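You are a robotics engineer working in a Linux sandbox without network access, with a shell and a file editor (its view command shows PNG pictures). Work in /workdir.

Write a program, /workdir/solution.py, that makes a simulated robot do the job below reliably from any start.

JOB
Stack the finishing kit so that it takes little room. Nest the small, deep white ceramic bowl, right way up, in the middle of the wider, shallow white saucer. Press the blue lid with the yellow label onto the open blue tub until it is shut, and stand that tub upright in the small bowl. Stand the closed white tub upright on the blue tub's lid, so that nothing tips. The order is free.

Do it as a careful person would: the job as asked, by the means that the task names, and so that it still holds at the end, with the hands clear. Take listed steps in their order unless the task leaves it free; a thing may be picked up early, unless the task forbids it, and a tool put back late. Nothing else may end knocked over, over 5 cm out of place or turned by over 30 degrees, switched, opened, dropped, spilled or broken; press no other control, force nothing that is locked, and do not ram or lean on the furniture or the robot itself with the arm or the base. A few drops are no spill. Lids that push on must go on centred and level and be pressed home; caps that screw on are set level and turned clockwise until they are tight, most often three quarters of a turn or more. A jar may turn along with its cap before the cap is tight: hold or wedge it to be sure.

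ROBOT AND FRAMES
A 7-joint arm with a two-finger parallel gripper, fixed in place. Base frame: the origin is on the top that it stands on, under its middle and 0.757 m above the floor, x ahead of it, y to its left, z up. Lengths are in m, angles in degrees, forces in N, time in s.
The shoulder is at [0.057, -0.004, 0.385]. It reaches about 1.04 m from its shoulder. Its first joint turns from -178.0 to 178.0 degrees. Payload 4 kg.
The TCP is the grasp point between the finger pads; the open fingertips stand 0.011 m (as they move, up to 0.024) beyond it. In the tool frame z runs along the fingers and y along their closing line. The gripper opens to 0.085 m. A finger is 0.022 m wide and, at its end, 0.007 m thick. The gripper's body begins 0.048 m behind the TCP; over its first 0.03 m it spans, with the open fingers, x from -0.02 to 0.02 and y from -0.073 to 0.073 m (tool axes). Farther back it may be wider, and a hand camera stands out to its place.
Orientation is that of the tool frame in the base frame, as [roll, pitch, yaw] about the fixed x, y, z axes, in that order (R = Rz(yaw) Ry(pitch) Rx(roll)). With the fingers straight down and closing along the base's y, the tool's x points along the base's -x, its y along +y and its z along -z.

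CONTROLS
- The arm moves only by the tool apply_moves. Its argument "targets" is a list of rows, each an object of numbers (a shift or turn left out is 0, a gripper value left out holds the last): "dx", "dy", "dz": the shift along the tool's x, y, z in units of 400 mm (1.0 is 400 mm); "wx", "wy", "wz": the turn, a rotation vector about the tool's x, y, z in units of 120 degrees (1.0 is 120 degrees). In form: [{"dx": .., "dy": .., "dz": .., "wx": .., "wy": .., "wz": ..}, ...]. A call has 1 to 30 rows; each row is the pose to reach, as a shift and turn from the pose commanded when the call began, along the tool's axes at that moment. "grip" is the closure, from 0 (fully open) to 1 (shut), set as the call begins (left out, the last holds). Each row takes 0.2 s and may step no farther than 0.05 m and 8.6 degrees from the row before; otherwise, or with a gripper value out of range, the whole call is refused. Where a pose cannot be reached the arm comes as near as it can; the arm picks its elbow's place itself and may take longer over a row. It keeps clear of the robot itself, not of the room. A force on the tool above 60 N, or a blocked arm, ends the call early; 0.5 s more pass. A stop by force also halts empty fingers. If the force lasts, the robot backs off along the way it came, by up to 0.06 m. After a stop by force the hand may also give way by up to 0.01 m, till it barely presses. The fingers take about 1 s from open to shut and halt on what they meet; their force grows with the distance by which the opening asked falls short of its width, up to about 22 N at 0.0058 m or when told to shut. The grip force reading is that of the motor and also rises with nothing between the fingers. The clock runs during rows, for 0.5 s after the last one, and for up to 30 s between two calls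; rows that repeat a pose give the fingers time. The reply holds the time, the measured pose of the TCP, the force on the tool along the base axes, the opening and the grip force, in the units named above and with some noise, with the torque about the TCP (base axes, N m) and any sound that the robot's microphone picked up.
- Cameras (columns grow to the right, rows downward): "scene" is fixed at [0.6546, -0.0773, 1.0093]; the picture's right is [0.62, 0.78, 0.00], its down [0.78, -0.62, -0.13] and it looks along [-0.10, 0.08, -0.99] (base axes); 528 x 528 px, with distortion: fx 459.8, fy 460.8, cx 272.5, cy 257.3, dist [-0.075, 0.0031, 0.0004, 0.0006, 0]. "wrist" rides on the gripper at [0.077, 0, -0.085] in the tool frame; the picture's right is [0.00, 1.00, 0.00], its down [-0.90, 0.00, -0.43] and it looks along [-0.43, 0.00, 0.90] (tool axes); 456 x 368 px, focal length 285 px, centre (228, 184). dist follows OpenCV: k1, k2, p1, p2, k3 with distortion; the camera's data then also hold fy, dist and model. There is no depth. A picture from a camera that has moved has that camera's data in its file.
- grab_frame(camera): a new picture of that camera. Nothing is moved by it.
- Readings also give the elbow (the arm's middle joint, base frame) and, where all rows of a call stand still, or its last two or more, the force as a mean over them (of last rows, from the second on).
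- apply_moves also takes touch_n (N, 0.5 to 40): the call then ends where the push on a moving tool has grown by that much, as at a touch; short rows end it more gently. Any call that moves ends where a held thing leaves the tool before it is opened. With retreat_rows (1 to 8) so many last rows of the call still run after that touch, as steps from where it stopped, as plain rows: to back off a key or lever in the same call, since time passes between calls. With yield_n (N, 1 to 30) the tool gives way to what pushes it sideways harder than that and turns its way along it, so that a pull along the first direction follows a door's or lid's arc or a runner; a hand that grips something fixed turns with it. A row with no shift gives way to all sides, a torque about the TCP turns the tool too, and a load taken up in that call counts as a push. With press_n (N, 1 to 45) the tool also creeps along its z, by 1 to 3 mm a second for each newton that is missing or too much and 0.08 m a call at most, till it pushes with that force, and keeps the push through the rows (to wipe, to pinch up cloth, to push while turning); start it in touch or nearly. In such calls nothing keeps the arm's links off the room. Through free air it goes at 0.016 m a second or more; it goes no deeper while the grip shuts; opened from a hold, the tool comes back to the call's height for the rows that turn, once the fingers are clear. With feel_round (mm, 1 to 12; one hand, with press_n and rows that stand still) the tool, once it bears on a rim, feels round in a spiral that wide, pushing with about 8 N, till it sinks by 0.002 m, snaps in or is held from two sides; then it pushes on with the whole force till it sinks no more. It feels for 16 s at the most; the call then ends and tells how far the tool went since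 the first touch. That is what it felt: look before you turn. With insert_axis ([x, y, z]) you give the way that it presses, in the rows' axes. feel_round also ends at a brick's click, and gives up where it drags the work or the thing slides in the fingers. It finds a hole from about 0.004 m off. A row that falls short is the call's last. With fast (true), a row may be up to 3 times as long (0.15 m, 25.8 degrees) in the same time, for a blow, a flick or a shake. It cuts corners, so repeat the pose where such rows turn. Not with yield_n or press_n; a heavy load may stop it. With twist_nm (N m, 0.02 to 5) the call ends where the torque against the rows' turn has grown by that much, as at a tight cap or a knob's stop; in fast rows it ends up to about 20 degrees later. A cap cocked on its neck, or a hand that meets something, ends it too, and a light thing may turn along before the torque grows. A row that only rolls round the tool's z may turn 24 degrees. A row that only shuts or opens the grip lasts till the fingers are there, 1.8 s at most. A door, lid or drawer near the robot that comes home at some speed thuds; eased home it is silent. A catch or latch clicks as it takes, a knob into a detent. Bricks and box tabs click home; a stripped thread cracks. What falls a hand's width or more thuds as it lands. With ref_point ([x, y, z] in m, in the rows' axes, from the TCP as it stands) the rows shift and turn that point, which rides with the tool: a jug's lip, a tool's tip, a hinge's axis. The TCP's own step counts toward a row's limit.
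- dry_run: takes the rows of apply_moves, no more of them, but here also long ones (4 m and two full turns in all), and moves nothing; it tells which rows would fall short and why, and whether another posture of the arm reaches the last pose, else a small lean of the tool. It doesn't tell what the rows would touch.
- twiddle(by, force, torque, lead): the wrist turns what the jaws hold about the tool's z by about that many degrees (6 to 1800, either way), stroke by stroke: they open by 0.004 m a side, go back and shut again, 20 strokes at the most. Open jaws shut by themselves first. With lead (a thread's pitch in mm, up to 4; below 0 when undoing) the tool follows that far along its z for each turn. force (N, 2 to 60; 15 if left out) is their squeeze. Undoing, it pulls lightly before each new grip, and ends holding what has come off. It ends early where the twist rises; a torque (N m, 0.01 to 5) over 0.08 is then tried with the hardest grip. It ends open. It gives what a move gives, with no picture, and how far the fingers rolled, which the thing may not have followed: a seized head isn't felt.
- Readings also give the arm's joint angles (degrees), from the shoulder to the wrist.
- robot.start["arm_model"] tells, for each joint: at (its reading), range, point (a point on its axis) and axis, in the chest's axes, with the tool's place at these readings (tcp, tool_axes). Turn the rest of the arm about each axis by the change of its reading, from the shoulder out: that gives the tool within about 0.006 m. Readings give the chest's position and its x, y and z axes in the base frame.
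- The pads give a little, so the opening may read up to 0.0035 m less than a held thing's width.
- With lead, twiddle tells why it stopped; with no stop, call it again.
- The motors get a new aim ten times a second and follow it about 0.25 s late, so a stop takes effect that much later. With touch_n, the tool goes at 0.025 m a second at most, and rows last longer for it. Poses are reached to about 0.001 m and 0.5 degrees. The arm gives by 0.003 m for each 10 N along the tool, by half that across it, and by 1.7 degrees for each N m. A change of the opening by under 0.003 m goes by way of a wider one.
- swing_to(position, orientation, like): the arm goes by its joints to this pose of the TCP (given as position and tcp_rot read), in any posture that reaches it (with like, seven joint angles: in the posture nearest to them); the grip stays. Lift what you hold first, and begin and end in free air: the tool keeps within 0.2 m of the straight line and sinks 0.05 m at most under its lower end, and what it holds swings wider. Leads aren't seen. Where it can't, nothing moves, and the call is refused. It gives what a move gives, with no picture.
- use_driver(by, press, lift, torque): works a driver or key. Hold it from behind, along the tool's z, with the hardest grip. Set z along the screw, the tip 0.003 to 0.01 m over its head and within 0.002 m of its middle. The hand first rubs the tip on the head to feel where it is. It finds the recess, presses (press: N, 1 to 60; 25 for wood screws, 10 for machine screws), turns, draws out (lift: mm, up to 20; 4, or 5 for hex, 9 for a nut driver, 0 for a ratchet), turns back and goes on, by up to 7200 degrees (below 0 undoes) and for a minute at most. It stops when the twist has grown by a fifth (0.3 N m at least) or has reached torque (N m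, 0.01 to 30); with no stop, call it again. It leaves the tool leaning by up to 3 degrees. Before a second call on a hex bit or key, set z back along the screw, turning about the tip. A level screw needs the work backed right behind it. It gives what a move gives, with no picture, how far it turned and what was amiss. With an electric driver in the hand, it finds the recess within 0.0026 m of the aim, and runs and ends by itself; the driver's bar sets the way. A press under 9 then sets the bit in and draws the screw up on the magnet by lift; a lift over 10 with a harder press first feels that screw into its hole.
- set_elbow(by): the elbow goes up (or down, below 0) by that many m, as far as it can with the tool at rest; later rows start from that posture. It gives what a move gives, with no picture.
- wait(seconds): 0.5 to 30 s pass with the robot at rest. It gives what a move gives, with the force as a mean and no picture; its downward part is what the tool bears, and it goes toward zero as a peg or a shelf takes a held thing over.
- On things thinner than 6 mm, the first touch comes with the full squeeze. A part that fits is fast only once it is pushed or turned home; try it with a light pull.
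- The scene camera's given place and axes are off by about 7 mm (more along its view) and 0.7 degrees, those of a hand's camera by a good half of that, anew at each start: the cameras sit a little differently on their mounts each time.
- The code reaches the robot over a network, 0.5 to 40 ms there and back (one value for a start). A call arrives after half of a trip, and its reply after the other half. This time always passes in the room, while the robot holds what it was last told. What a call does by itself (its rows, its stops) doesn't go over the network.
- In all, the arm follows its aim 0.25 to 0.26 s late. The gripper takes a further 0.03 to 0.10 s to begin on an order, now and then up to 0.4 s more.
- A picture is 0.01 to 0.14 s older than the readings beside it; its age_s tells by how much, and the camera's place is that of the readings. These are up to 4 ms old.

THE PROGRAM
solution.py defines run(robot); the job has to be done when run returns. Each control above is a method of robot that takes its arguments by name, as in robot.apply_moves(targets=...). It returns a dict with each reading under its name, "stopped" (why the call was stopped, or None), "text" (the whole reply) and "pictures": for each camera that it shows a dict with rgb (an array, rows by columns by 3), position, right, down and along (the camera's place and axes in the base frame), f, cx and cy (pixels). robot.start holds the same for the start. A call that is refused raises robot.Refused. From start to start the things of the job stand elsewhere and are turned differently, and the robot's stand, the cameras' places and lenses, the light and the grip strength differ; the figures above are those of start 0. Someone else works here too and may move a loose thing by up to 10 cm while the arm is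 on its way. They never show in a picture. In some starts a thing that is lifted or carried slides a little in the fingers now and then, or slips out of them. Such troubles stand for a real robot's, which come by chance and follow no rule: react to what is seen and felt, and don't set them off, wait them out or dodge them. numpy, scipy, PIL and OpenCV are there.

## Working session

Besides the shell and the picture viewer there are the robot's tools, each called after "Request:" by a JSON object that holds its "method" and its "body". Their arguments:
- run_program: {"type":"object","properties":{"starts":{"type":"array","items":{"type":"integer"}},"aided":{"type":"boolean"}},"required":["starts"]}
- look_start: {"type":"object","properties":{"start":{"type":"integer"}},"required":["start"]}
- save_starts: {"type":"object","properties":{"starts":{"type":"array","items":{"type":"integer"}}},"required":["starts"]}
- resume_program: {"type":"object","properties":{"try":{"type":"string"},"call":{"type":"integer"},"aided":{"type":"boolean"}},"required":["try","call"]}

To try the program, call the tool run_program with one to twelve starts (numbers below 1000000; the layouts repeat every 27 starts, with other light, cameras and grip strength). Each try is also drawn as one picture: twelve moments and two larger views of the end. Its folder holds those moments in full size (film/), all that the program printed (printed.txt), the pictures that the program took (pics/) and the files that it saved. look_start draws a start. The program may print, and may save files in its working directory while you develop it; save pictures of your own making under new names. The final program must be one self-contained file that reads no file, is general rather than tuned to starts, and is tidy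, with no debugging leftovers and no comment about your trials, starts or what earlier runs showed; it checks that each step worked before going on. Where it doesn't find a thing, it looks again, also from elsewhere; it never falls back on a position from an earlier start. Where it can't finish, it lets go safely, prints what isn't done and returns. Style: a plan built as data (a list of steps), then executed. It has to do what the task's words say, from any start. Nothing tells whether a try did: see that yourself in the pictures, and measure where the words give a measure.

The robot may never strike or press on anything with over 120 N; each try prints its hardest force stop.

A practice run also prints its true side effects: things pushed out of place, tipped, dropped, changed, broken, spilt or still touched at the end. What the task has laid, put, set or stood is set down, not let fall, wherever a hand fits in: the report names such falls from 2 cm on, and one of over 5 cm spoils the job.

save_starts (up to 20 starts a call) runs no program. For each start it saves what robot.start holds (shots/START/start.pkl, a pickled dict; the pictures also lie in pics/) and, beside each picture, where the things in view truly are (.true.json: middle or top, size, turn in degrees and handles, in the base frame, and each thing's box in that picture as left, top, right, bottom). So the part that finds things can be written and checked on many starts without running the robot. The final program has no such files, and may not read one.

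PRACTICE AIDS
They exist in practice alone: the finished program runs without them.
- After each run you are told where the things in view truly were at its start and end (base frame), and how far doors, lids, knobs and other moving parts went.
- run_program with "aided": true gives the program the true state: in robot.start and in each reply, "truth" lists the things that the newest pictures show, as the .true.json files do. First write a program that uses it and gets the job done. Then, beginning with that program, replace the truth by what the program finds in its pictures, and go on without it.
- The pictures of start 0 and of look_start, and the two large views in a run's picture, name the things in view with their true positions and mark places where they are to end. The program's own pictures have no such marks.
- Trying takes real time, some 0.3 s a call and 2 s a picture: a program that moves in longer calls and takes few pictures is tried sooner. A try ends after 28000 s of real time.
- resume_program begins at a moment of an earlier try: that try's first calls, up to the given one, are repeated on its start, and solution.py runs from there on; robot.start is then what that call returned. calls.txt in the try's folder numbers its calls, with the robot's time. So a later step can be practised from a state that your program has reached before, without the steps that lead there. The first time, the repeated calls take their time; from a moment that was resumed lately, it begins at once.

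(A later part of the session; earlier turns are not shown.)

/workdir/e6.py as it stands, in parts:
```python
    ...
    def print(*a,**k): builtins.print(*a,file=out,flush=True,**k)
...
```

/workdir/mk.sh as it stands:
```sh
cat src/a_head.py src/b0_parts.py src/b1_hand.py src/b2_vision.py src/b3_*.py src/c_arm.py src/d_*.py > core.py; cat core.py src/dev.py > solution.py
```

```bash
cd /workdir && sed -n 930,1306p core.py
```

```text
            pose = sight([picture], LID, search(picture, LID, [foot[2]]), play=0.01).pose
            if pose and apart(pose.p, foot) > 0.025:
                raise Setback("the lid moved while the camera was being calibrated")
            if pose:
                pictures.append(picture)
                poses.append(pose)
        if len(pictures) < 5:
            raise Setback("the lid was not seen from enough sides")
        mount, foot, worst_miss = fit_mount(pictures, LID, poses)
        if worst_miss > 0.7:
            raise Setback("the views of the lid disagree")
        self.mount, self.bench.level, self.places[LID], self.calibrated = mount, foot[2], Pose(foot), True


# ---------------------------------------------------------------- picking and placing

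HOVER = 0.035  # how far back along the fingers the hand stops for a first close look
CARRY = 0.012  # how high a held part passes over other things


@dataclass
class Load:
    """A part in the fingers."""
    part: Part
    grip: Grip
    origin: Pose  # where it was taken from
    held: Pose  # its frame in the tool's frame
    first_seen: Pose  # that frame as the camera saw it before the lift, to tell slides from the camera's own errors
    last_seen: Pose

    @property
    def now(self):
        return self.last_seen @ self.first_seen.inverse() @ self.held


def cheapest(choices, complaint):
    """What follows the cost in the least costly of some tuples."""
    cost, *choice = min(choices, key=lambda choice: choice[0], default=[np.inf])
    if cost == np.inf:
        raise Impasse(complaint)
    return choice


def stance(part, pose, heading):
    """The frame in which a part is gripped: its own, or, if it is toppled, an upright one with its lid as it lies."""
    if pose.tilt < TOPPLED:
        return pose.headed(heading)
    to_lid = (part.height - 0.005) * UP
    return Pose(pose.carry(to_lid) - to_lid, turn("z", heading))


def stop_short(tool, heading):
    """The shift back from its seat at which a held part hides little of it; a leaning hand has to stay farther back."""
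    return turn("z", heading) @ [-0.052 - 0.032 * (1 - tool.R[2, 2] ** 2), 0, 0]


class Handler:
    """Takes parts up and sets them down, looking before each move that depends on where a part is."""

    def __init__(self, arm, bench, lookout):
        self.arm, self.bench, self.lookout = arm, bench, lookout
        self.load = None
        self.bad_grips = []

    @property
    def holding(self):
        return self.load is not None and self.arm.opening > self.load.grip.width - 0.003

    def cost(self, pose, heading, grounds, body):
        """How ill a pose of the hand suits the arm and the room around it; infinite if it is out of reach."""
        arm, back = self.arm, stop_short(pose, heading) + 0.03 * UP
        swing = abs((heading - arm.bearing(pose.p) + 180) % 360 - 180)
        if swing > 150 or not all(arm.reaches(pose.shifted(shift)) for shift in (0, back, 0.02 * UP)):
            return np.inf
        points = pose.carry(body)
        tight, loose = (np.clip(-self.bench.gap(ground, points) - 0.002, 0, 0.03) for ground in grounds)
        strain = max(arm.span(pose) - EASY_SPAN, 0)
        tried = sum(apart(pose.p, bad.p) < 0.02 and pose.R[:, 1] @ bad.R[:, 1] > 0.9 for bad in self.bad_grips)
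        return 600 * tight + 100 * loose + 150 * strain + 3 * tried + swing / 100

    def best_heading(self, tool, frame, grounds, body):
        """The least (cost, heading) of holding a part with the tool posed so in that frame, turned to the heading."""
        headings = self.arm.bearing(frame.p) + np.arange(-70, 71, 10)
        return min((self.cost(frame.headed(heading) @ tool, heading, grounds, body), heading) for heading in headings)

    def grounds(self, point):
        """Ground maps with a tight and a loose margin, without the parts that stand at that point."""
        discs = [(part.middle(pose), part.radius + Bench.HALO) for part, pose in self.lookout.places.items()]
        return [self.bench.ground(margin, [disc for disc in discs if apart(disc[0], point) < 0.02])
                for margin in (0.005, 0.02)]

    def choose_grip(self, step, source, seat):
        """The tool's pose in the part's frame and the heading at the source that suit both ends of the move best."""
        body, grounds = hand_points(step.grip.wide), (self.grounds(source.p), self.grounds(seat.p))
        choices = []
        for lean in range(0, 68, 3):
            for tool in step.grip.poses(step.part, lean):
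                here, there = (self.best_heading(tool, *end, body) for end in zip((source, seat), grounds))
                choices.append((here[0] + there[0] + lean / 40, tool, here[1]))
        return cheapest(choices, f"the {step.part.name} or its place is out of reach")

    def relook(self, part, slack):
        """Checks that a part is still within slack of its place, notes where exactly, and gives the picture."""
        was, picture = self.lookout.places[part], self.lookout.picture()
        too_low = picture.camera.p[2] < part.middle(was)[2] + 0.035
        pose = was if too_low else self.lookout.find_again([picture], part)
        if not pose or apart(pose.p, was.p) > slack:
            raise Setback(f"the {part.name} is not where it was")
        return picture

    def pick(self, part, grip, tool, heading):
        """Takes a part up, with the tool posed so in the part's stance at that heading."""
        arm, places = self.arm, self.lookout.places

        def grip_pose(above):
            return stance(part, places[part], heading) @ Pose(above * UP) @ tool

        arm.grip(grip.wide)
        arm.travel(grip_pose(0.02).shifted(HOVER * (0.3 * UP - grip_pose(0).R[:, 2])), margin=0.02)
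        self.relook(part, 0.01)
        self.bad_grips.append(grip_pose(0))  # until it has proved good
        self.lookout.handled.add(part)
        arm.follow([grip_pose(grip.depth + 0.012)], 0.012)
        self.relook(part, 0.003)
        axis = stance(part, places[part], heading).R[:, 2]
        touched = arm.lower((arm.aim.p - grip_pose(0).p) @ axis, 3, axis=axis)
        if touched and (arm.pose.p - grip_pose(0).p) @ axis > 0.002:
            raise Setback(f"the fingers met something on the way down to the {part.name}")
        self.relook(part, 0.003)
        arm.grip(0)
        if abs(arm.opening - grip.width) > 0.003:
            raise Setback(f"the fingers did not close on the {part.name}")
        self.load = self.inspect_grip(part, grip, heading)
        self.bad_grips.pop()
        self.bench.take(part, self.load.origin)
        arm.rise(CARRY, 0.006)

    def inspect_grip(self, part, grip, heading):
        """Measures how a part sits between the fingers that have just closed on it."""
        picture, to_tool = self.relook(part, 0.008), self.arm.pose.inverse()
        origin = self.lookout.places[part]
        if origin.tilt < TOPPLED:
            origin = origin.headed(heading)
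        seen = to_tool @ measure([picture], part, origin, **grip.slippage).pose
        return Load(part, grip, origin, to_tool @ origin, seen, seen)

    def carry(self, goal):
        """Takes the held part to a pose, or above it if something is in the way."""
        load = self.load
        self.arm.carry(goal @ load.now.inverse(), max(CARRY, load.grip.depth), load.now.carry(load.part.hull))

    def peek(self, onto):
        """Measures in one picture how the held part sits in the fingers, and gives the pose of what it goes onto."""
        load, picture = self.load, self.lookout.picture()
        expected = self.arm.pose @ load.last_seen
        slid = [expected.shifted(-slide * UP) for slide in np.arange(0, load.grip.depth + 0.003, 0.003)]
        askew = [pose.nudged([slide, 0, 0, 0, 0, 0]) for pose in slid for slide in (-0.004, 0.004)]
        seen = (sight([picture], load.part, slid, **load.grip.slippage).pose
                or sight([picture], load.part, askew, drift=0.002, play=0.004, lean=6, blur=0).pose)
        if not seen:
            raise Setback(f"the {load.part.name} has shifted in the fingers")
        load.last_seen = self.arm.pose.inverse() @ seen
        picture.hide(seen.carry(1.05 * load.part.hull))
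        return self.lookout.find_again([picture], onto)

    def place(self, step):
        """Takes the held part to what it goes onto, looks at both, seats it and lets go."""
        for _ in range(6):
            target = self.lookout.places[step.onto].p
            cost, heading = self.best_heading(self.load.now.inverse(), Pose(target + step.seat * UP),
                                              self.grounds(target), hand_points(step.grip.wide))
            if cost == np.inf:
                raise Setback(f"the {step.onto.name} is out of reach with this grip")
            axes, back = turn("z", heading), stop_short(self.load.now.inverse(), heading)
            self.carry(Pose(target + back + (step.onto.height + CARRY) * UP, axes))
            seen = self.peek(step.onto)
            if not seen or apart(seen.p, target) > 0.02:
                raise Setback(f"the {step.onto.name} is not where it was")
            if apart(seen.p, target) < 0.004 and self.seat(step, Pose(seen.p + step.seat * UP, axes)):
                self.let_go()
                return
        raise Setback(f"the {step.part.name} would not go into place")

    def seat(self, step, goal):
        """Lowers the held part onto its seat and presses it if need be; lifts it clear again unless it goes home."""
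        arm, final = self.arm, goal @ self.load.now.inverse()
        above = max((arm.aim @ self.load.now).p[2] - goal.p[2], step.onto.height + 0.008 - step.seat)
        arm.follow([final.shifted(above * UP)], 0.015)
        home = arm.lower(above + step.slack + 0.001, 2) and abs(arm.pose.p[2] - final.p[2]) < step.slack
        for force in step.press:
            if home and not arm.snapped:
                arm.lower(force * 0.0015, force, 0.001)
        if (home and not step.press) or (step.press and arm.snapped):
            return True
        arm.rise(final.p[2] + above - arm.aim.p[2], 0.008)
        return False

    def transfer(self, step):
        """Carries a step out, from the places at which its two parts were last seen."""
        places = self.lookout.places
        seat = Pose(places[step.onto].p + step.seat * UP)
        self.pick(step.part, step.grip, *self.choose_grip(step, places[step.part], seat))
        self.place(step)

    def free_spot(self, part):
        """The nearest place to a part where the bench has been seen to be clear of everything else."""
        bench, places = self.bench, self.lookout.places
        middle = np.r_[part.middle(places[part])[:2], bench.level]
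        ground = bench.ground(0.045, [(middle, part.radius + 0.012)])

        def cost(spot):
            crowded = any(apart(spot, places[other].p) < other.radius + 0.05 for other in places if other is not part)
            return crowded - 30 * bench.gap(ground, spot[None]) + bench.unknown(spot[None]) + apart(spot, middle)

        return min((middle + far * way for far in np.arange(0, 0.17, 0.02) for way in AROUND[::4]), key=cost)

    def rightings(self, part, grip, spot):
        """Each way to grip a toppled part and turn it upright, or by 110 degrees: (cost, tool, heading, end pose)."""
        lying, body = self.lookout.places[part], hand_points(grip.wide)
        grounds = self.grounds(part.middle(lying)), self.grounds(spot.p)
        for heading in heading_of(lying.R[:, 2]) + np.arange(0, 360, 30 if lying.tilt > 175 else 180):
            start = stance(part, lying, heading)
            for sense in (1, -1) if lying.tilt > 175 else (np.sign(start.R[:, 0] @ lying.R[:, 2]),):
                angle = sense * min(lying.tilt, 110)
                end = Pose(0 * UP, turn("y", -angle) @ start.R.T @ lying.R)
                end = end.shifted(-part.lowest(end) * UP)
                for lean in range(-42, 63, 4):
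                    tool = grip.poses(part, lean)[0]
                    here = self.cost(start @ tool, heading, grounds[0], body) + abs(lean) / 40
                    if here < np.inf and -53 < lean + angle < 69:
                        there, facing = self.best_heading(end @ lying.inverse() @ start @ tool, spot, grounds[1], body)
                        yield here + there, tool, heading, facing, spot.headed(facing) @ end

    def right(self, part, grip):
        """Sets a toppled part down on a free spot, upright or so that it tips that way or onto its side."""
        lying = self.lookout.places[part]
        on_its_side = 60 < lying.tilt < 120 and part.lowest(lying) < self.bench.level + 0.006
        grip = replace(grip, depth=0.018 if on_its_side else 0.0085)
        choices = self.rightings(part, grip, Pose(self.free_spot(part)))
        tool, heading, facing, end = cheapest(choices, f"the toppled {part.name} is out of reach")
        self.pick(part, grip, tool, heading)
        self.carry(Pose(end.p + (CARRY + part.radius) * UP, turn("z", facing - heading) @ lying.R))
        self.carry(end.shifted(CARRY * UP))
        self.set_down()

    def set_down(self):
        """Lowers the held part until it touches, and lets go."""
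        self.arm.lower(self.load.part.lowest(self.arm.aim @ self.load.now) - self.bench.level + 0.01, 2)
        self.let_go()

    def let_go(self):
        """Opens the fingers a little and draws them up along the walls that they held."""
        load, self.load = self.load, None
        self.lookout.places[load.part] = Pose((self.arm.pose @ load.now).p)
        self.arm.grip(load.grip.width + 0.007)
        closing = self.arm.aim.R[:, 1]
        self.arm.rise(0.06, 0.01, unit(UP - closing[2] * closing))

    def clear_hand(self):
        """Puts back whatever is still held, or notes where it was lost, and leaves the hand open and clear."""
        arm, load = self.arm, self.load
        if self.holding:
            with contextlib.suppress(Setback):
                self.carry(load.origin.shifted(CARRY * UP))
        if self.holding:
            self.set_down()
            return
        if load:
            self.load = None
            self.lookout.places[load.part] = Pose([*(arm.pose @ load.now).p[:2], self.bench.level])
        arm.grip(min(arm.opening + 0.012, FULL_OPENING))
        arm.rise(0.06, 0.01)


# ---------------------------------------------------------------- the plan

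@dataclass(frozen=True)
class Step:
    """One part goes onto another."""
    task: str
    part: Part
    grip: Grip
    onto: Part
    seat: float  # how far its foot ends above the foot of that other part
    height: float  # and how far above the bench
    within: Part = None  # the part in whose middle it must show afterwards
    leeway: float = 0.004  # how far off that middle it may be
    slack: float = 0.005  # how far off its seat the first touch may come
    press: tuple = ()  # the forces to try in turn until it snaps home
    makes: Part = None  # what the two parts are from then on


PLAN = [
    Step("nest the small bowl in the saucer", BOWL, Grip(0.013, 0.013, 0.0045, 0.022, rim=0.0405, slope=13.5, sway=3),
         onto=SAUCER, seat=0.008, height=0.008, within=SAUCER),
    Step("press the lid onto the blue tub", LID, Grip(0.0085, 0.010, 0.048, 0.058),
         onto=OPEN_TUB, seat=0.0165, height=0.015, slack=0.0028, press=(18, 28), makes=SHUT_TUB),
    Step("stand the blue tub in the bowl", SHUT_TUB, Grip(0.009, 0.010, 0.048, 0.058),
         onto=BOWL, seat=0.008, height=0.016, within=BOWL),
    Step("stand the white tub on the blue tub", WHITE_TUB, Grip(0.018, 0.010, 0.048, 0.058),
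         onto=SHUT_TUB, seat=0.025, height=0.041, within=BOWL, leeway=0.006),
]
MOST_ATTEMPTS = 26


class Job:
    """Works through a plan, checking each step by sight before it goes on."""

    def __init__(self, robot, plan):
        self.bench = Bench()
        self.arm = Arm(robot, self.bench)
        self.lookout = Lookout(robot, self.arm, self.bench)
        self.handler = Handler(self.arm, self.bench, self.lookout)
        self.plan, self.pending = plan, list(plan)

    def is_done(self, step):
        pose = self.lookout.locate(step.part)
        if abs(pose.p[2] - self.bench.level - step.height) > 0.004 or pose.tilt > 5:
            return False
        self.lookout.places[step.part] = Pose([*pose.p[:2], self.bench.level + step.height])
        if step.makes:
            return self.arm.snapped
        around = step.within in self.lookout.places and self.lookout.find_again(self.lookout.views, step.within)
        return bool(around) and apart(pose.p, around.p) < step.leeway

    def advance(self):
        """Strikes the next step off if it is done, goes back if what it builds on is amiss, and else carries it out."""
        step, places = self.pending[0], self.lookout.places
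        if self.is_done(step):
            self.pending.pop(0)
            if step.makes:
                places[step.makes] = Pose(places.pop(step.part).p - step.height * UP)
            return
        pose = places[step.part]
        if pose.tilt > TOPPLED:
            self.handler.right(step.part, step.grip)
            return
        covered = (step.onto in places and pose.p[2] > self.bench.level + 0.003
                   and apart(pose.p, places[step.onto].p) < step.part.radius + step.onto.radius)
        if not covered:
            base = next((earlier for earlier in self.plan if earlier.part is step.onto), None)
            if base is None:
                self.lookout.locate(step.onto)
            elif not self.is_done(base):
                self.pending.insert(0, base)
                return
        self.handler.transfer(step)

    def work(self):
        self.arm.stand_by(self.arm.bearing(self.lookout.work_area))
        upset = False
        for _ in range(MOST_ATTEMPTS):
            try:
                if upset:
                    self.handler.clear_hand()
                upset = False
                if not self.lookout.calibrated:
                    self.lookout.calibrate()
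                self.advance()
            except (Setback, self.arm.robot.Refused) as setback:
                print(f"Trying again: {setback}.")
                upset = True
            if not self.pending:
                return
        raise Impasse("too many attempts have failed")


def run(robot):
    job = Job(robot, PLAN)
    try:
        job.work()
    except Exception as reason:  # whatever ends the work, the hand still has to let go safely
        print(f"Giving up: {reason}.")
        with contextlib.suppress(Setback, robot.Refused):
            job.handler.clear_hand()
    for step in job.pending:
        print(f"Not done: {step.task}.")
```

```bash
cd /workdir && sh mk.sh && cp core.py solution.py && cp core.py final_v2.py && python -c "import ast,sys; ast.parse(open('solution.py').read()); print('ok')" && grep -nE "open\(|pickle|truth|imwrite|\.save" solution.py; md5sum solution.py
```

```text
ok
499e555f7fe98e6b4f7f10a545aa2b41  solution.py
```

Request:
{"method": "run_program", "body": {"starts": [405,406,407,408,409,410,411,412,413,414,415,416], "aided": false}}

```text
start 405: the program ran to its end; ended at 357 s after 215 calls; force stops 0; side effects: none; picture: runs/035_start405/film.png
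truly, at the start (base frame, m): dip dish middle [0.84, -0.078, 0.015], turned -100.0 degrees; trinket dish middle [0.636, -0.077, 0.012], turned -90.0 degrees; flux tub middle [0.761, 0.231, 0.011], turned 107.0 degrees; wax tub middle [0.48, 0.0, 0.014], turned 0.0 degrees; flux tub lid middle [0.77, 0.17, 0.005], turned 0.0 degrees; wax tub lid middle [0.48, 0.0, 0.026], turned 0.0 degrees
truly, at the end (base frame, m): dip dish middle [0.636, -0.078, 0.023], turned -92.0 degrees; trinket dish middle [0.636, -0.078, 0.012], turned -89.0 degrees; flux tub lid middle [0.637, -0.078, 0.036], turned -82.0 degrees; wax tub lid middle [0.638, -0.078, 0.067], turned -7.0 degrees; guitar pick middle [0.621, 0.188, 0.004], turned 40.0 degrees
truly, parts that move: bass tailpiece stud turns from -720 (shut) to 720 (open) degrees: -0 at the start, -0 to -0 on the way, -0 at the end; tailpiece slides from -3 (shut) to 3 (open) mm: 0 at the start, 0 to 0 on the way, 0 at the end; treble tailpiece stud turns from -720 (shut) to 720 (open) degrees: -0 at the start, -0 to -0 on the way, -0 at the end; guitar volume knob turns from 0 (shut) to 300 (open) degrees: 300 at the start, 300 to 300 on the way, 300 at the end

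start 406: the program ran to its end; ended at 407 s after 245 calls; force stops 0; side effects: none; picture: runs/035_start406/film.png
truly, at the start (base frame, m): dip dish middle [0.756, 0.231, 0.012], turned -7.0 degrees; trinket dish middle [0.894, 0.177, 0.009], turned 86.0 degrees; flux tub middle [0.459, 0.518, 0.008], turned -158.0 degrees; wax tub middle [0.8, 0.08, 0.011], turned 90.0 degrees; flux tub lid middle [0.63, 0.37, 0.002], turned 90.0 degrees; notched straightedge middle [0.521, -0.188, 0.001], turned 75.0 degrees; guitar strap middle [0.491, -0.152, 0.006]; bass tailpiece stud middle [0.402, -0.052, 0.076], turned to -0.0 degrees (shut -720.0, open 720.0); capo lever middle [0.527, -0.308, 0.007], turned to -0.0 degrees (shut 0.0, open 25.0); capo middle [0.523, -0.306, 0.008], turned 75.0 degrees; tailpiece middle [0.36, -0.048, 0.073], slid to 0.0 (shut -0.003, open 0.003); electric guitar middle [0.333, -0.392, 0.044], turned 85.0 degrees; treble tailpiece stud middle [0.318, -0.045, 0.076], turned to -0.0 degrees (shut -720.0, open 720.0); guitar volume knob middle [0.28, -0.023, 0.075], turned to 300.0 degrees (shut 0.0, open 300.0); truss rod key middle [0.408, -0.425, 0.002], turned 65.0 degrees; guitar tone knob middle [0.235, -0.047, 0.071], turned to 300.0 degrees (shut 0.0, open 300.0)
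truly, at the end (base frame, m): dip dish middle [0.895, 0.179, 0.02], turned 1.0 degrees; trinket dish middle [0.896, 0.178, 0.009], turned 85.0 degrees; wax tub middle [0.896, 0.179, 0.052], turned 96.0 degrees; flux tub lid middle [0.896, 0.18, 0.033], turned 68.0 degrees; wax tub lid middle [0.896, 0.179, 0.064], turned 96.0 degrees; guitar pick middle [0.612, 0.222, 0.001], turned 130.0 degrees
truly, parts that move: bass tailpiece stud turns from -720 (shut) to 720 (open) degrees: -0 at the start, -0 to -0 on the way, -0 at the end; capo lever turns from 0 (shut) to 25 (open) degrees: -0 at the start, -0 to -0 on the way, -0 at the end; tailpiece slides from -3 (shut) to 3 (open) mm: 0 at the start, 0 to 0 on the way, 0 at the end; treble tailpiece stud turns from -720 (shut) to 720 (open) degrees: -0 at the start, -0 to -0 on the way, -0 at the end; guitar volume knob turns from 0 (shut) to 300 (open) degrees: 300 at the start, 300 to 300 on the way, 300 at the end; guitar tone knob turns from 0 (shut) to 300 (open) degrees: 300 at the start, 300 to 300 on the way, 300 at the end; amplifier gain knob turns from 0 (shut) to 270 (open) degrees: 135 at the start, 135 to 135 on the way, 135 at the end; amplifier volume knob turns from 0 (shut) to 270 (open) degrees: 135 at the start, 135 to 135 on the way, 135 at the end
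Trying again: a move ended early (stopped in row 9: the held thing left the tool; the commanded pose is now the measured one).

start 407: the program ran to its end; ended at 374 s after 225 calls; force stops 0; side effects: none; picture: runs/035_start407/film.png
truly, at the start (base frame, m): dip dish middle [0.728, 0.599, 0.012], turned 117.0 degrees; trinket dish middle [0.781, 0.196, 0.009], turned -79.0 degrees; flux tub middle [0.615, 0.438, 0.008], turned 113.0 degrees; wax tub middle [0.8, 0.08, 0.011], turned 90.0 degrees; flux tub lid middle [0.63, 0.37, 0.002], turned 90.0 degrees; tailpiece middle [0.36, -0.048, 0.073], slid to 0.0 (shut -0.003, open 0.003); treble tailpiece stud middle [0.318, -0.045, 0.076], turned to -0.0 degrees (shut -720.0, open 720.0); guitar pick middle [0.612, 0.222, 0.001], turned 130.0 degrees; guitar volume knob middle [0.28, -0.023, 0.075], turned to 300.0 degrees (shut 0.0, open 300.0); guitar strap middle [0.491, -0.152, 0.006]; electric guitar middle [0.333, -0.392, 0.044], turned 85.0 degrees; wax tub lid middle [0.8, 0.08, 0.023], turned 90.0 degrees; notched straightedge middle [0.521, -0.188, 0.001], turned 75.0 degrees; guitar bass-cut knob middle [0.241, 0.013, 0.068], turned to 0.0 degrees (shut 0.0, open 300.0); guitar jack plug middle [0.326, 0.205, 0.007], turned 90.0 degrees; guitar tone knob middle [0.235, -0.047, 0.071], turned to 300.0 degrees (shut 0.0, open 300.0)
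truly, at the end (base frame, m): dip dish middle [0.782, 0.196, 0.02], turned 101.0 degrees; trinket dish middle [0.781, 0.196, 0.009], turned -79.0 degrees; wax tub lid middle [0.783, 0.198, 0.064], turned 99.0 degrees; guitar pick middle [0.612, 0.222, 0.001], turned 130.0 degrees; rosewood offcut middle [0.48, 0.39, 0.001], turned 86.0 degrees
truly, parts that move: tailpiece slides from -3 (shut) to 3 (open) mm: 0 at the start, 0 to 0 on the way, 0 at the end; treble tailpiece stud turns from -720 (shut) to 720 (open) degrees: -0 at the start, -0 to -0 on the way, -0 at the end; guitar volume knob turns from 0 (shut) to 300 (open) degrees: 300 at the start, 300 to 300 on the way, 300 at the end; guitar bass-cut knob turns from 0 (shut) to 300 (open) degrees: 0 at the start, 0 to 0 on the way, 0 at the end; guitar tone knob turns from 0 (shut) to 300 (open) degrees: 300 at the start, 300 to 300 on the way, 300 at the end; amplifier gain knob turns from 0 (shut) to 270 (open) degrees: 135 at the start, 135 to 135 on the way, 135 at the end; amplifier volume knob turns from 0 (shut) to 270 (open) degrees: 135 at the start, 135 to 135 on the way, 135 at the end

start 408: the program ran to its end; ended at 400 s after 253 calls; force stops 0; side effects: none; picture: runs/035_start408/film.png
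truly, at the start (base frame, m): dip dish middle [0.817, 0.012, 0.015], turned -136.0 degrees; trinket dish middle [0.546, -0.102, 0.012], turned 9.0 degrees; flux tub middle [0.789, 0.211, 0.011], turned 39.0 degrees; flux tub lid middle [0.72, 0.17, 0.005], turned 0.0 degrees; wax tub lid middle [0.43, 0.0, 0.026], turned 0.0 degrees; guitar pick middle [0.571, 0.188, 0.004], turned 40.0 degrees; brown flux dauber middle [0.885, 0.165, 0.035], turned 0.0 degrees
truly, at the end (base frame, m): dip dish middle [0.547, -0.101, 0.023], turned -139.0 degrees; trinket dish middle [0.546, -0.102, 0.012], turned 9.0 degrees; flux tub lid middle [0.548, -0.101, 0.036], turned -25.0 degrees; wax tub lid middle [0.548, -0.101, 0.067], turned -12.0 degrees; guitar pick middle [0.571, 0.188, 0.004], turned 40.0 degrees
truly, parts that move: bass tailpiece stud turns from -720 (shut) to 720 (open) degrees: -0 at the start, -0 to -0 on the way, -0 at the end
Trying again: the open blue tub is not where it was.

start 409: the program ran to its end; ended at 362 s after 217 calls; force stops 0; side effects: none; picture: runs/035_start409/film.png
truly, at the start (base frame, m): dip dish middle [1.029, -0.002, 0.015], turned 118.0 degrees; trinket dish middle [0.687, -0.095, 0.012], turned -13.0 degrees; flux tub middle [0.702, 0.233, 0.011], turned -5.0 degrees; wax tub middle [0.48, 0.0, 0.014], turned 0.0 degrees; flux tub lid middle [0.77, 0.17, 0.005], turned 0.0 degrees; wax tub lid middle [0.48, 0.0, 0.026], turned 0.0 degrees; bass tailpiece stud middle [0.348, 0.398, 0.079], turned to -0.0 degrees (shut -720.0, open 720.0); guitar pick middle [0.621, 0.188, 0.004], turned 40.0 degrees; guitar strap middle [0.248, 0.309, 0.009]; tailpiece middle [0.352, 0.44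, 0.076], slid to 0.0 (shut -0.003, open 0.003); notched straightedge middle [0.212, 0.279, 0.004], turned -15.0 degrees
truly, at the end (base frame, m): dip dish middle [0.687, -0.1, 0.023], turned 122.0 degrees; trinket dish middle [0.687, -0.097, 0.012], turned -14.0 degrees; wax tub middle [0.689, -0.1, 0.055], turned -9.0 degrees; flux tub lid middle [0.688, -0.1, 0.036], turned -22.0 degrees; wax tub lid middle [0.689, -0.1, 0.067], turned -9.0 degrees; guitar pick middle [0.621, 0.188, 0.004], turned 40.0 degrees
truly, parts that move: bass tailpiece stud turns from -720 (shut) to 720 (open) degrees: -0 at the start, -0 to -0 on the way, -0 at the end; tailpiece slides from -3 (shut) to 3 (open) mm: 0 at the start, 0 to 0 on the way, 0 at the end

start 410: the program ran to its end; ended at 353 s after 215 calls; force stops 0; side effects: none; picture: runs/035_start410/film.png
truly, at the start (base frame, m): dip dish middle [0.977, -0.071, 0.015], turned -93.0 degrees; trinket dish middle [0.598, -0.011, 0.012], turned 71.0 degrees; flux tub middle [0.736, 0.166, 0.011], turned 93.0 degrees; wax tub middle [0.38, 0.0, 0.014], turned 0.0 degrees; flux tub lid middle [0.67, 0.17, 0.005], turned 0.0 degrees; bass tailpiece stud middle [0.248, 0.398, 0.079], turned to -0.0 degrees (shut -720.0, open 720.0); tailpiece middle [0.252, 0.44, 0.076], slid to 0.0 (shut -0.003, open 0.003); treble tailpiece stud middle [0.255, 0.482, 0.079], turned to -0.0 degrees (shut -720.0, open 720.0); guitar volume knob middle [0.276, 0.52, 0.078], turned to 300.0 degrees (shut 0.0, open 300.0); guitar bass-cut knob middle [0.313, 0.559, 0.071], turned to 0.0 degrees (shut 0.0, open 300.0); guitar strap middle [0.148, 0.309, 0.009]; electric guitar middle [-0.092, 0.467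, 0.047], turned -5.0 degrees; guitar pick middle [0.521, 0.188, 0.004], turned 40.0 degrees; guitar tone knob middle [0.253, 0.565, 0.074], turned to 300.0 degrees (shut 0.0, open 300.0); guitar jack plug middle [0.505, 0.474, 0.01], turned 0.0 degrees; notched straightedge middle [0.112, 0.279, 0.004], turned -15.0 degrees
truly, at the end (base frame, m): dip dish middle [0.599, -0.016, 0.023], turned -80.0 degrees; trinket dish middle [0.598, -0.013, 0.012], turned 70.0 degrees; flux tub lid middle [0.598, -0.016, 0.036], turned -17.0 degrees; wax tub lid middle [0.598, -0.014, 0.067], turned -22.0 degrees; guitar pick middle [0.521, 0.188, 0.004], turned 40.0 degrees; brown flux dauber middle [0.835, 0.165, 0.035], turned 0.0 degrees
truly, parts that move: bass tailpiece stud turns from -720 (shut) to 720 (open) degrees: -0 at the start, -0 to -0 on the way, -0 at the end; tailpiece slides from -3 (shut) to 3 (open) mm: 0 at the start, 0 to 0 on the way, 0 at the end; treble tailpiece stud turns from -720 (shut) to 720 (open) degrees: -0 at the start, -0 to -0 on the way, -0 at the end; guitar volume knob turns from 0 (shut) to 300 (open) degrees: 300 at the start, 300 to 300 on the way, 300 at the end; guitar bass-cut knob turns from 0 (shut) to 300 (open) degrees: 0 at the start, 0 to 0 on the way, 0 at the end; guitar tone knob turns from 0 (shut) to 300 (open) degrees: 300 at the start, 300 to 300 on the way, 300 at the end

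start 411: the program ran to its end; ended at 383 s after 239 calls; force stops 0; side effects: none; picture: runs/035_start411/film.png
truly, at the start (base frame, m): dip dish middle [0.948, -0.08, 0.015], turned -107.0 degrees; trinket dish middle [0.555, 0.031, 0.012], turned -56.0 degrees; flux tub middle [0.734, 0.23, 0.011], turned -9.0 degrees; flux tub lid middle [0.67, 0.17, 0.005], turned 0.0 degrees; wax tub lid middle [0.38, 0.0, 0.026], turned 0.0 degrees
truly, at the end (base frame, m): dip dish middle [0.554, 0.033, 0.023], turned -115.0 degrees; trinket dish middle [0.555, 0.032, 0.012], turned -56.0 degrees; flux tub lid middle [0.555, 0.032, 0.036], turned -11.0 degrees; wax tub lid middle [0.556, 0.033, 0.067], turned 24.0 degrees; guitar pick middle [0.521, 0.188, 0.004], turned 40.0 degrees; brown flux dauber middle [0.835, 0.165, 0.035], turned 0.0 degrees; rosewood offcut middle [0.69, 0.32, 0.004], turned -4.0 degrees
truly, parts that move: bass tailpiece stud turns from -720 (shut) to 720 (open) degrees: -0 at the start, -0 to -0 on the way, -0 at the end; tailpiece slides from -3 (shut) to 3 (open) mm: 0 at the start, 0 to 0 on the way, 0 at the end; soldering heat knob turns from 0 (shut) to 270 (open) degrees: 0 at the start, 0 to 0 on the way, 0 at the end

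start 412: the program ran to its end; ended at 367 s after 230 calls; force stops 0; side effects: none; picture: runs/035_start412/film.png
truly, at the start (base frame, m): dip dish middle [0.732, 0.553, 0.012], turned 87.0 degrees; trinket dish middle [0.897, 0.26, 0.009], turned 114.0 degrees; flux tub middle [0.451, 0.521, 0.008], turned 69.0 degrees; wax tub middle [0.8, 0.08, 0.011], turned 90.0 degrees; flux tub lid middle [0.63, 0.37, 0.002], turned 90.0 degrees; practice amplifier middle [0.12, 0.44, 0.093], turned 90.0 degrees; white wax dauber middle [0.28, 0.545, 0.032], turned 90.0 degrees; microfibre cloth middle [0.322, 0.407, 0.0]; grey oil dauber middle [0.34, 0.55, 0.032], turned 90.0 degrees; soldering heat knob middle [0.216, 0.647, 0.08], turned to 0.0 degrees (shut 0.0, open 270.0); soldering station middle [0.19, 0.665, 0.035], turned 90.0 degrees; rosewood offcut middle [0.48, 0.39, 0.001], turned 86.0 degrees; soldering iron middle [0.382, 0.635, 0.031], turned 90.0 degrees; guitar jack plug middle [0.326, 0.205, 0.007], turned 90.0 degrees; guitar lead middle [0.129, 0.201, 0.041]; soldering iron rest middle [0.402, 0.635, 0.017], turned 90.0 degrees
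truly, at the end (base frame, m): dip dish middle [0.897, 0.26, 0.02], turned 66.0 degrees; trinket dish middle [0.897, 0.26, 0.009], turned 114.0 degrees; wax tub middle [0.897, 0.259, 0.052], turned 101.0 degrees; flux tub lid middle [0.897, 0.26, 0.033], turned 73.0 degrees; wax tub lid middle [0.897, 0.259, 0.064], turned 101.0 degrees; guitar pick middle [0.612, 0.222, 0.001], turned 130.0 degrees; brown flux dauber middle [0.635, 0.535, 0.032], turned 90.0 degrees
truly, parts that move: soldering heat knob turns from 0 (shut) to 270 (open) degrees: 0 at the start, 0 to 0 on the way, 0 at the end; bass tailpiece stud turns from -720 (shut) to 720 (open) degrees: -0 at the start, -0 to -0 on the way, -0 at the end; tailpiece slides from -3 (shut) to 3 (open) mm: 0 at the start, 0 to 0 on the way, 0 at the end; treble tailpiece stud turns from -720 (shut) to 720 (open) degrees: -0 at the start, -0 to -0 on the way, -0 at the end; soldering power switch turns from -18 (shut) to 18 (open) degrees: -18 at the start, -18 to -18 on the way, -18 at the end

start 413: the program ran to its end; ended at 370 s after 217 calls; force stops 0; side effects: none; picture: runs/035_start413/film.png
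truly, at the start (base frame, m): dip dish middle [0.79, 0.404, 0.012], turned -104.0 degrees; trinket dish middle [0.721, 0.219, 0.009], turned 123.0 degrees; flux tub middle [0.439, 0.538, 0.008], turned 152.0 degrees; wax tub middle [0.8, 0.08, 0.011], turned 90.0 degrees; flux tub lid middle [0.63, 0.37, 0.002], turned 90.0 degrees; guitar jack plug middle [0.326, 0.205, 0.007], turned 90.0 degrees; bass tailpiece stud middle [0.402, -0.052, 0.076], turned to -0.0 degrees (shut -720.0, open 720.0); tailpiece middle [0.36, -0.048, 0.073], slid to 0.0 (shut -0.003, open 0.003); treble tailpiece stud middle [0.318, -0.045, 0.076], turned to -0.0 degrees (shut -720.0, open 720.0); guitar volume knob middle [0.28, -0.023, 0.075], turned to 300.0 degrees (shut 0.0, open 300.0); guitar pick middle [0.612, 0.222, 0.001], turned 130.0 degrees; guitar tone knob middle [0.235, -0.047, 0.071], turned to 300.0 degrees (shut 0.0, open 300.0); rosewood offcut middle [0.48, 0.39, 0.001], turned 86.0 degrees; input jack plug middle [0.148, 0.348, 0.196], turned 90.0 degrees; microfibre cloth middle [0.322, 0.407, 0.0]; guitar lead middle [0.129, 0.201, 0.041]
truly, at the end (base frame, m): dip dish middle [0.722, 0.219, 0.02], turned -105.0 degrees; trinket dish middle [0.721, 0.219, 0.009], turned 123.0 degrees; flux tub lid middle [0.724, 0.22, 0.033], turned 75.0 degrees; wax tub lid middle [0.725, 0.221, 0.064], turned 102.0 degrees; guitar pick middle [0.612, 0.222, 0.001], turned 130.0 degrees; rosewood offcut middle [0.48, 0.39, 0.001], turned 86.0 degrees; brown flux dauber middle [0.635, 0.535, 0.032], turned 90.0 degrees; guitar jack plug middle [0.326, 0.205, 0.007], turned 90.0 degrees; tailpiece middle [0.36, -0.048, 0.073], slid to 0.0 (shut -0.003, open 0.003)
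truly, parts that move: bass tailpiece stud turns from -720 (shut) to 720 (open) degrees: -0 at the start, -0 to -0 on the way, -0 at the end; tailpiece slides from -3 (shut) to 3 (open) mm: 0 at the start, 0 to 0 on the way, 0 at the end; treble tailpiece stud turns from -720 (shut) to 720 (open) degrees: -0 at the start, -0 to -0 on the way, -0 at the end; guitar volume knob turns from 0 (shut) to 300 (open) degrees: 300 at the start, 300 to 300 on the way, 300 at the end; guitar tone knob turns from 0 (shut) to 300 (open) degrees: 300 at the start, 300 to 300 on the way, 300 at the end; amplifier gain knob turns from 0 (shut) to 270 (open) degrees: 135 at the start, 135 to 135 on the way, 135 at the end; amplifier volume knob turns from 0 (shut) to 270 (open) degrees: 135 at the start, 135 to 135 on the way, 135 at the end; soldering heat knob turns from 0 (shut) to 270 (open) degrees: 0 at the start, 0 to 0 on the way, 0 at the end

start 414: the program ran to its end; ended at 390 s after 240 calls; force stops 0; side effects: none; picture: runs/035_start414/film.png
truly, at the start (base frame, m): dip dish middle [0.818, -0.006, 0.015], turned 86.0 degrees; trinket dish middle [0.69, -0.093, 0.012], turned 108.0 degrees; flux tub middle [0.881, 0.236, 0.011], turned -89.0 degrees; wax tub middle [0.53, 0.0, 0.014], turned 0.0 degrees; flux tub lid middle [0.82, 0.17, 0.005], turned 0.0 degrees; wax tub lid middle [0.53, 0.0, 0.026], turned 0.0 degrees
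truly, at the end (base frame, m): dip dish middle [0.69, -0.096, 0.023], turned 80.0 degrees; trinket dish middle [0.69, -0.095, 0.012], turned 108.0 degrees; flux tub lid middle [0.691, -0.096, 0.036], turned -21.0 degrees; wax tub lid middle [0.692, -0.096, 0.067], turned -9.0 degrees; guitar pick middle [0.671, 0.188, 0.004], turned 40.0 degrees
truly, parts that move: bass tailpiece stud turns from -720 (shut) to 720 (open) degrees: -0 at the start, -0 to -0 on the way, -0 at the end; tailpiece slides from -3 (shut) to 3 (open) mm: 0 at the start, 0 to 0 on the way, 0 at the end
Trying again: the small bowl is not where it was.

start 415: the program ran to its end; ended at 389 s after 240 calls; force stops 0; side effects: none; picture: runs/035_start415/film.png
truly, at the start (base frame, m): dip dish middle [0.91, -0.091, 0.015], turned -49.0 degrees; trinket dish middle [0.677, -0.023, 0.012], turned 77.0 degrees; flux tub middle [0.693, 0.23, 0.011], turned 169.0 degrees; wax tub middle [0.38, 0.0, 0.014], turned 0.0 degrees; flux tub lid middle [0.67, 0.17, 0.005], turned 0.0 degrees; wax tub lid middle [0.38, 0.0, 0.026], turned 0.0 degrees
truly, at the end (base frame, m): dip dish middle [0.676, -0.023, 0.023], turned -57.0 degrees; trinket dish middle [0.677, -0.023, 0.012], turned 77.0 degrees; flux tub lid middle [0.677, -0.022, 0.036], turned -27.0 degrees; wax tub lid middle [0.676, -0.02, 0.067], turned 18.0 degrees; guitar pick middle [0.521, 0.188, 0.004], turned 40.0 degrees; brown flux dauber middle [0.835, 0.165, 0.035], turned 0.0 degrees; wiring jig middle [0.84, 0.25, 0.018], turned 8.0 degrees; rosewood offcut middle [0.69, 0.32, 0.004], turned -4.0 degrees
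truly, parts that move: bass tailpiece stud turns from -720 (shut) to 720 (open) degrees: -0 at the start, -0 to -0 on the way, -0 at the end; tailpiece slides from -3 (shut) to 3 (open) mm: 0 at the start, 0 to 0 on the way, 0 at the end
Trying again: a move ended early (stopped in row 8: the held thing left the tool; the commanded pose is now the measured one).

start 416: the program ran to its end; ended at 372 s after 224 calls; force stops 0; side effects: none; picture: runs/035_start416/film.png
truly, at the start (base frame, m): dip dish middle [0.975, 0.016, 0.015], turned 178.0 degrees; trinket dish middle [0.512, -0.029, 0.012], turned 129.0 degrees; flux tub middle [0.618, 0.238, 0.011], turned -84.0 degrees; wax tub middle [0.38, 0.0, 0.014], turned 0.0 degrees; flux tub lid middle [0.67, 0.17, 0.005], turned 0.0 degrees; bass tailpiece stud middle [0.248, 0.398, 0.079], turned to -0.0 degrees (shut -720.0, open 720.0); tailpiece middle [0.252, 0.44, 0.076], slid to 0.0 (shut -0.003, open 0.003); treble tailpiece stud middle [0.255, 0.482, 0.079], turned to -0.0 degrees (shut -720.0, open 720.0); guitar volume knob middle [0.276, 0.52, 0.078], turned to 300.0 degrees (shut 0.0, open 300.0); guitar bass-cut knob middle [0.313, 0.559, 0.071], turned to 0.0 degrees (shut 0.0, open 300.0); guitar tone knob middle [0.253, 0.565, 0.074], turned to 300.0 degrees (shut 0.0, open 300.0); electric guitar middle [-0.092, 0.467, 0.047], turned -5.0 degrees; guitar strap middle [0.148, 0.309, 0.009]; guitar jack plug middle [0.505, 0.474, 0.01], turned 0.0 degrees; guitar pick middle [0.521, 0.188, 0.004], turned 40.0 degrees; notched straightedge middle [0.112, 0.279, 0.004], turned -15.0 degrees
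truly, at the end (base frame, m): dip dish middle [0.512, -0.029, 0.023], turned 141.0 degrees; trinket dish middle [0.512, -0.029, 0.012], turned 129.0 degrees; wax tub middle [0.512, -0.03, 0.055], turned -24.0 degrees; flux tub lid middle [0.512, -0.029, 0.036], turned 1.0 degrees; wax tub lid middle [0.512, -0.03, 0.067], turned -24.0 degrees; guitar pick middle [0.521, 0.188, 0.004], turned 40.0 degrees
truly, parts that move: bass tailpiece stud turns from -720 (shut) to 720 (open) degrees: -0 at the start, -0 to -0 on the way, -0 at the end; tailpiece slides from -3 (shut) to 3 (open) mm: 0 at the start, 0 to 0 on the way, 0 at the end; treble tailpiece stud turns from -720 (shut) to 720 (open) degrees: -0 at the start, -0 to -0 on the way, -0 at the end; guitar volume knob turns from 0 (shut) to 300 (open) degrees: 300 at the start, 300 to 300 on the way, 300 at the end; guitar bass-cut knob turns from 0 (shut) to 300 (open) degrees: 0 at the start, 0 to 0 on the way, 0 at the end; guitar tone knob turns from 0 (shut) to 300 (open) degrees: 300 at the start, 300 to 300 on the way, 300 at the end; amplifier gain knob turns from 0 (shut) to 270 (open) degrees: 135 at the start, 135 to 135 on the way, 135 at the end
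```

View /workdir/runs/035_start406/film.png

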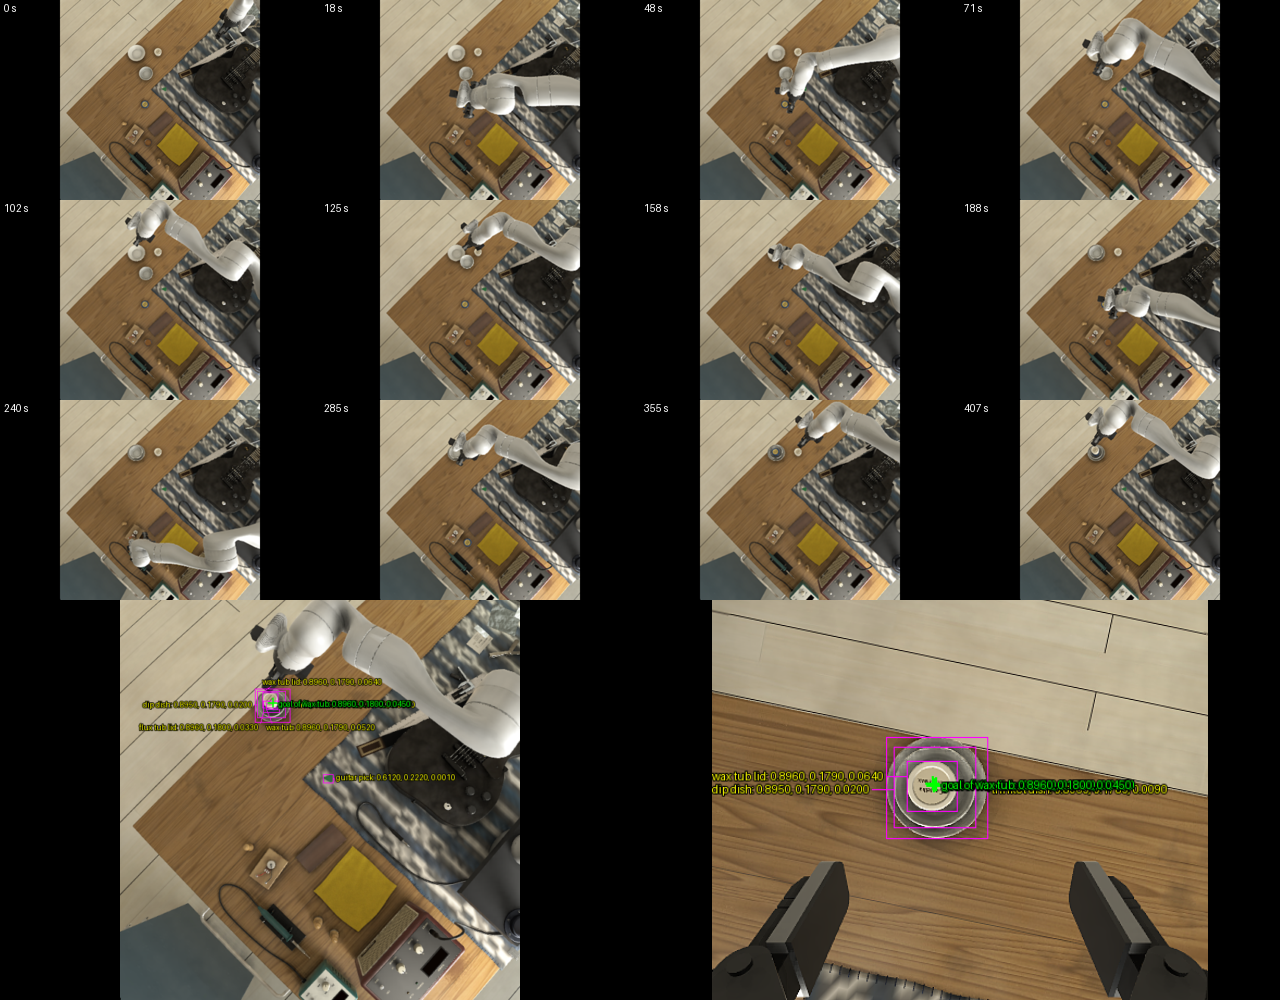

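```bash
cd /workdir && ls runs/035_start406 runs/035_start406/film && cat runs/035_start406/printed.txt && tail -5 runs/035_start406/calls.txt
```

```text
runs/035_start406:
calls.txt
film
film.png
pics
printed.txt
solution.py

runs/035_start406/film:
00_0s.png
01_18s.png
02_48s.png
03_71s.png
04_102s.png
05_125s.png
06_158s.png
07_188s.png
08_240s.png
09_285s.png
10_355s.png
11_407s.png
Trying again: a move ended early (stopped in row 9: the held thing left the tool; the commanded pose is now the measured one).
241 403.7 s grab_frame
242 405.5 s apply_moves
243 405.6 s grab_frame
244 407.3 s apply_moves
245 407.4 s grab_frame
```

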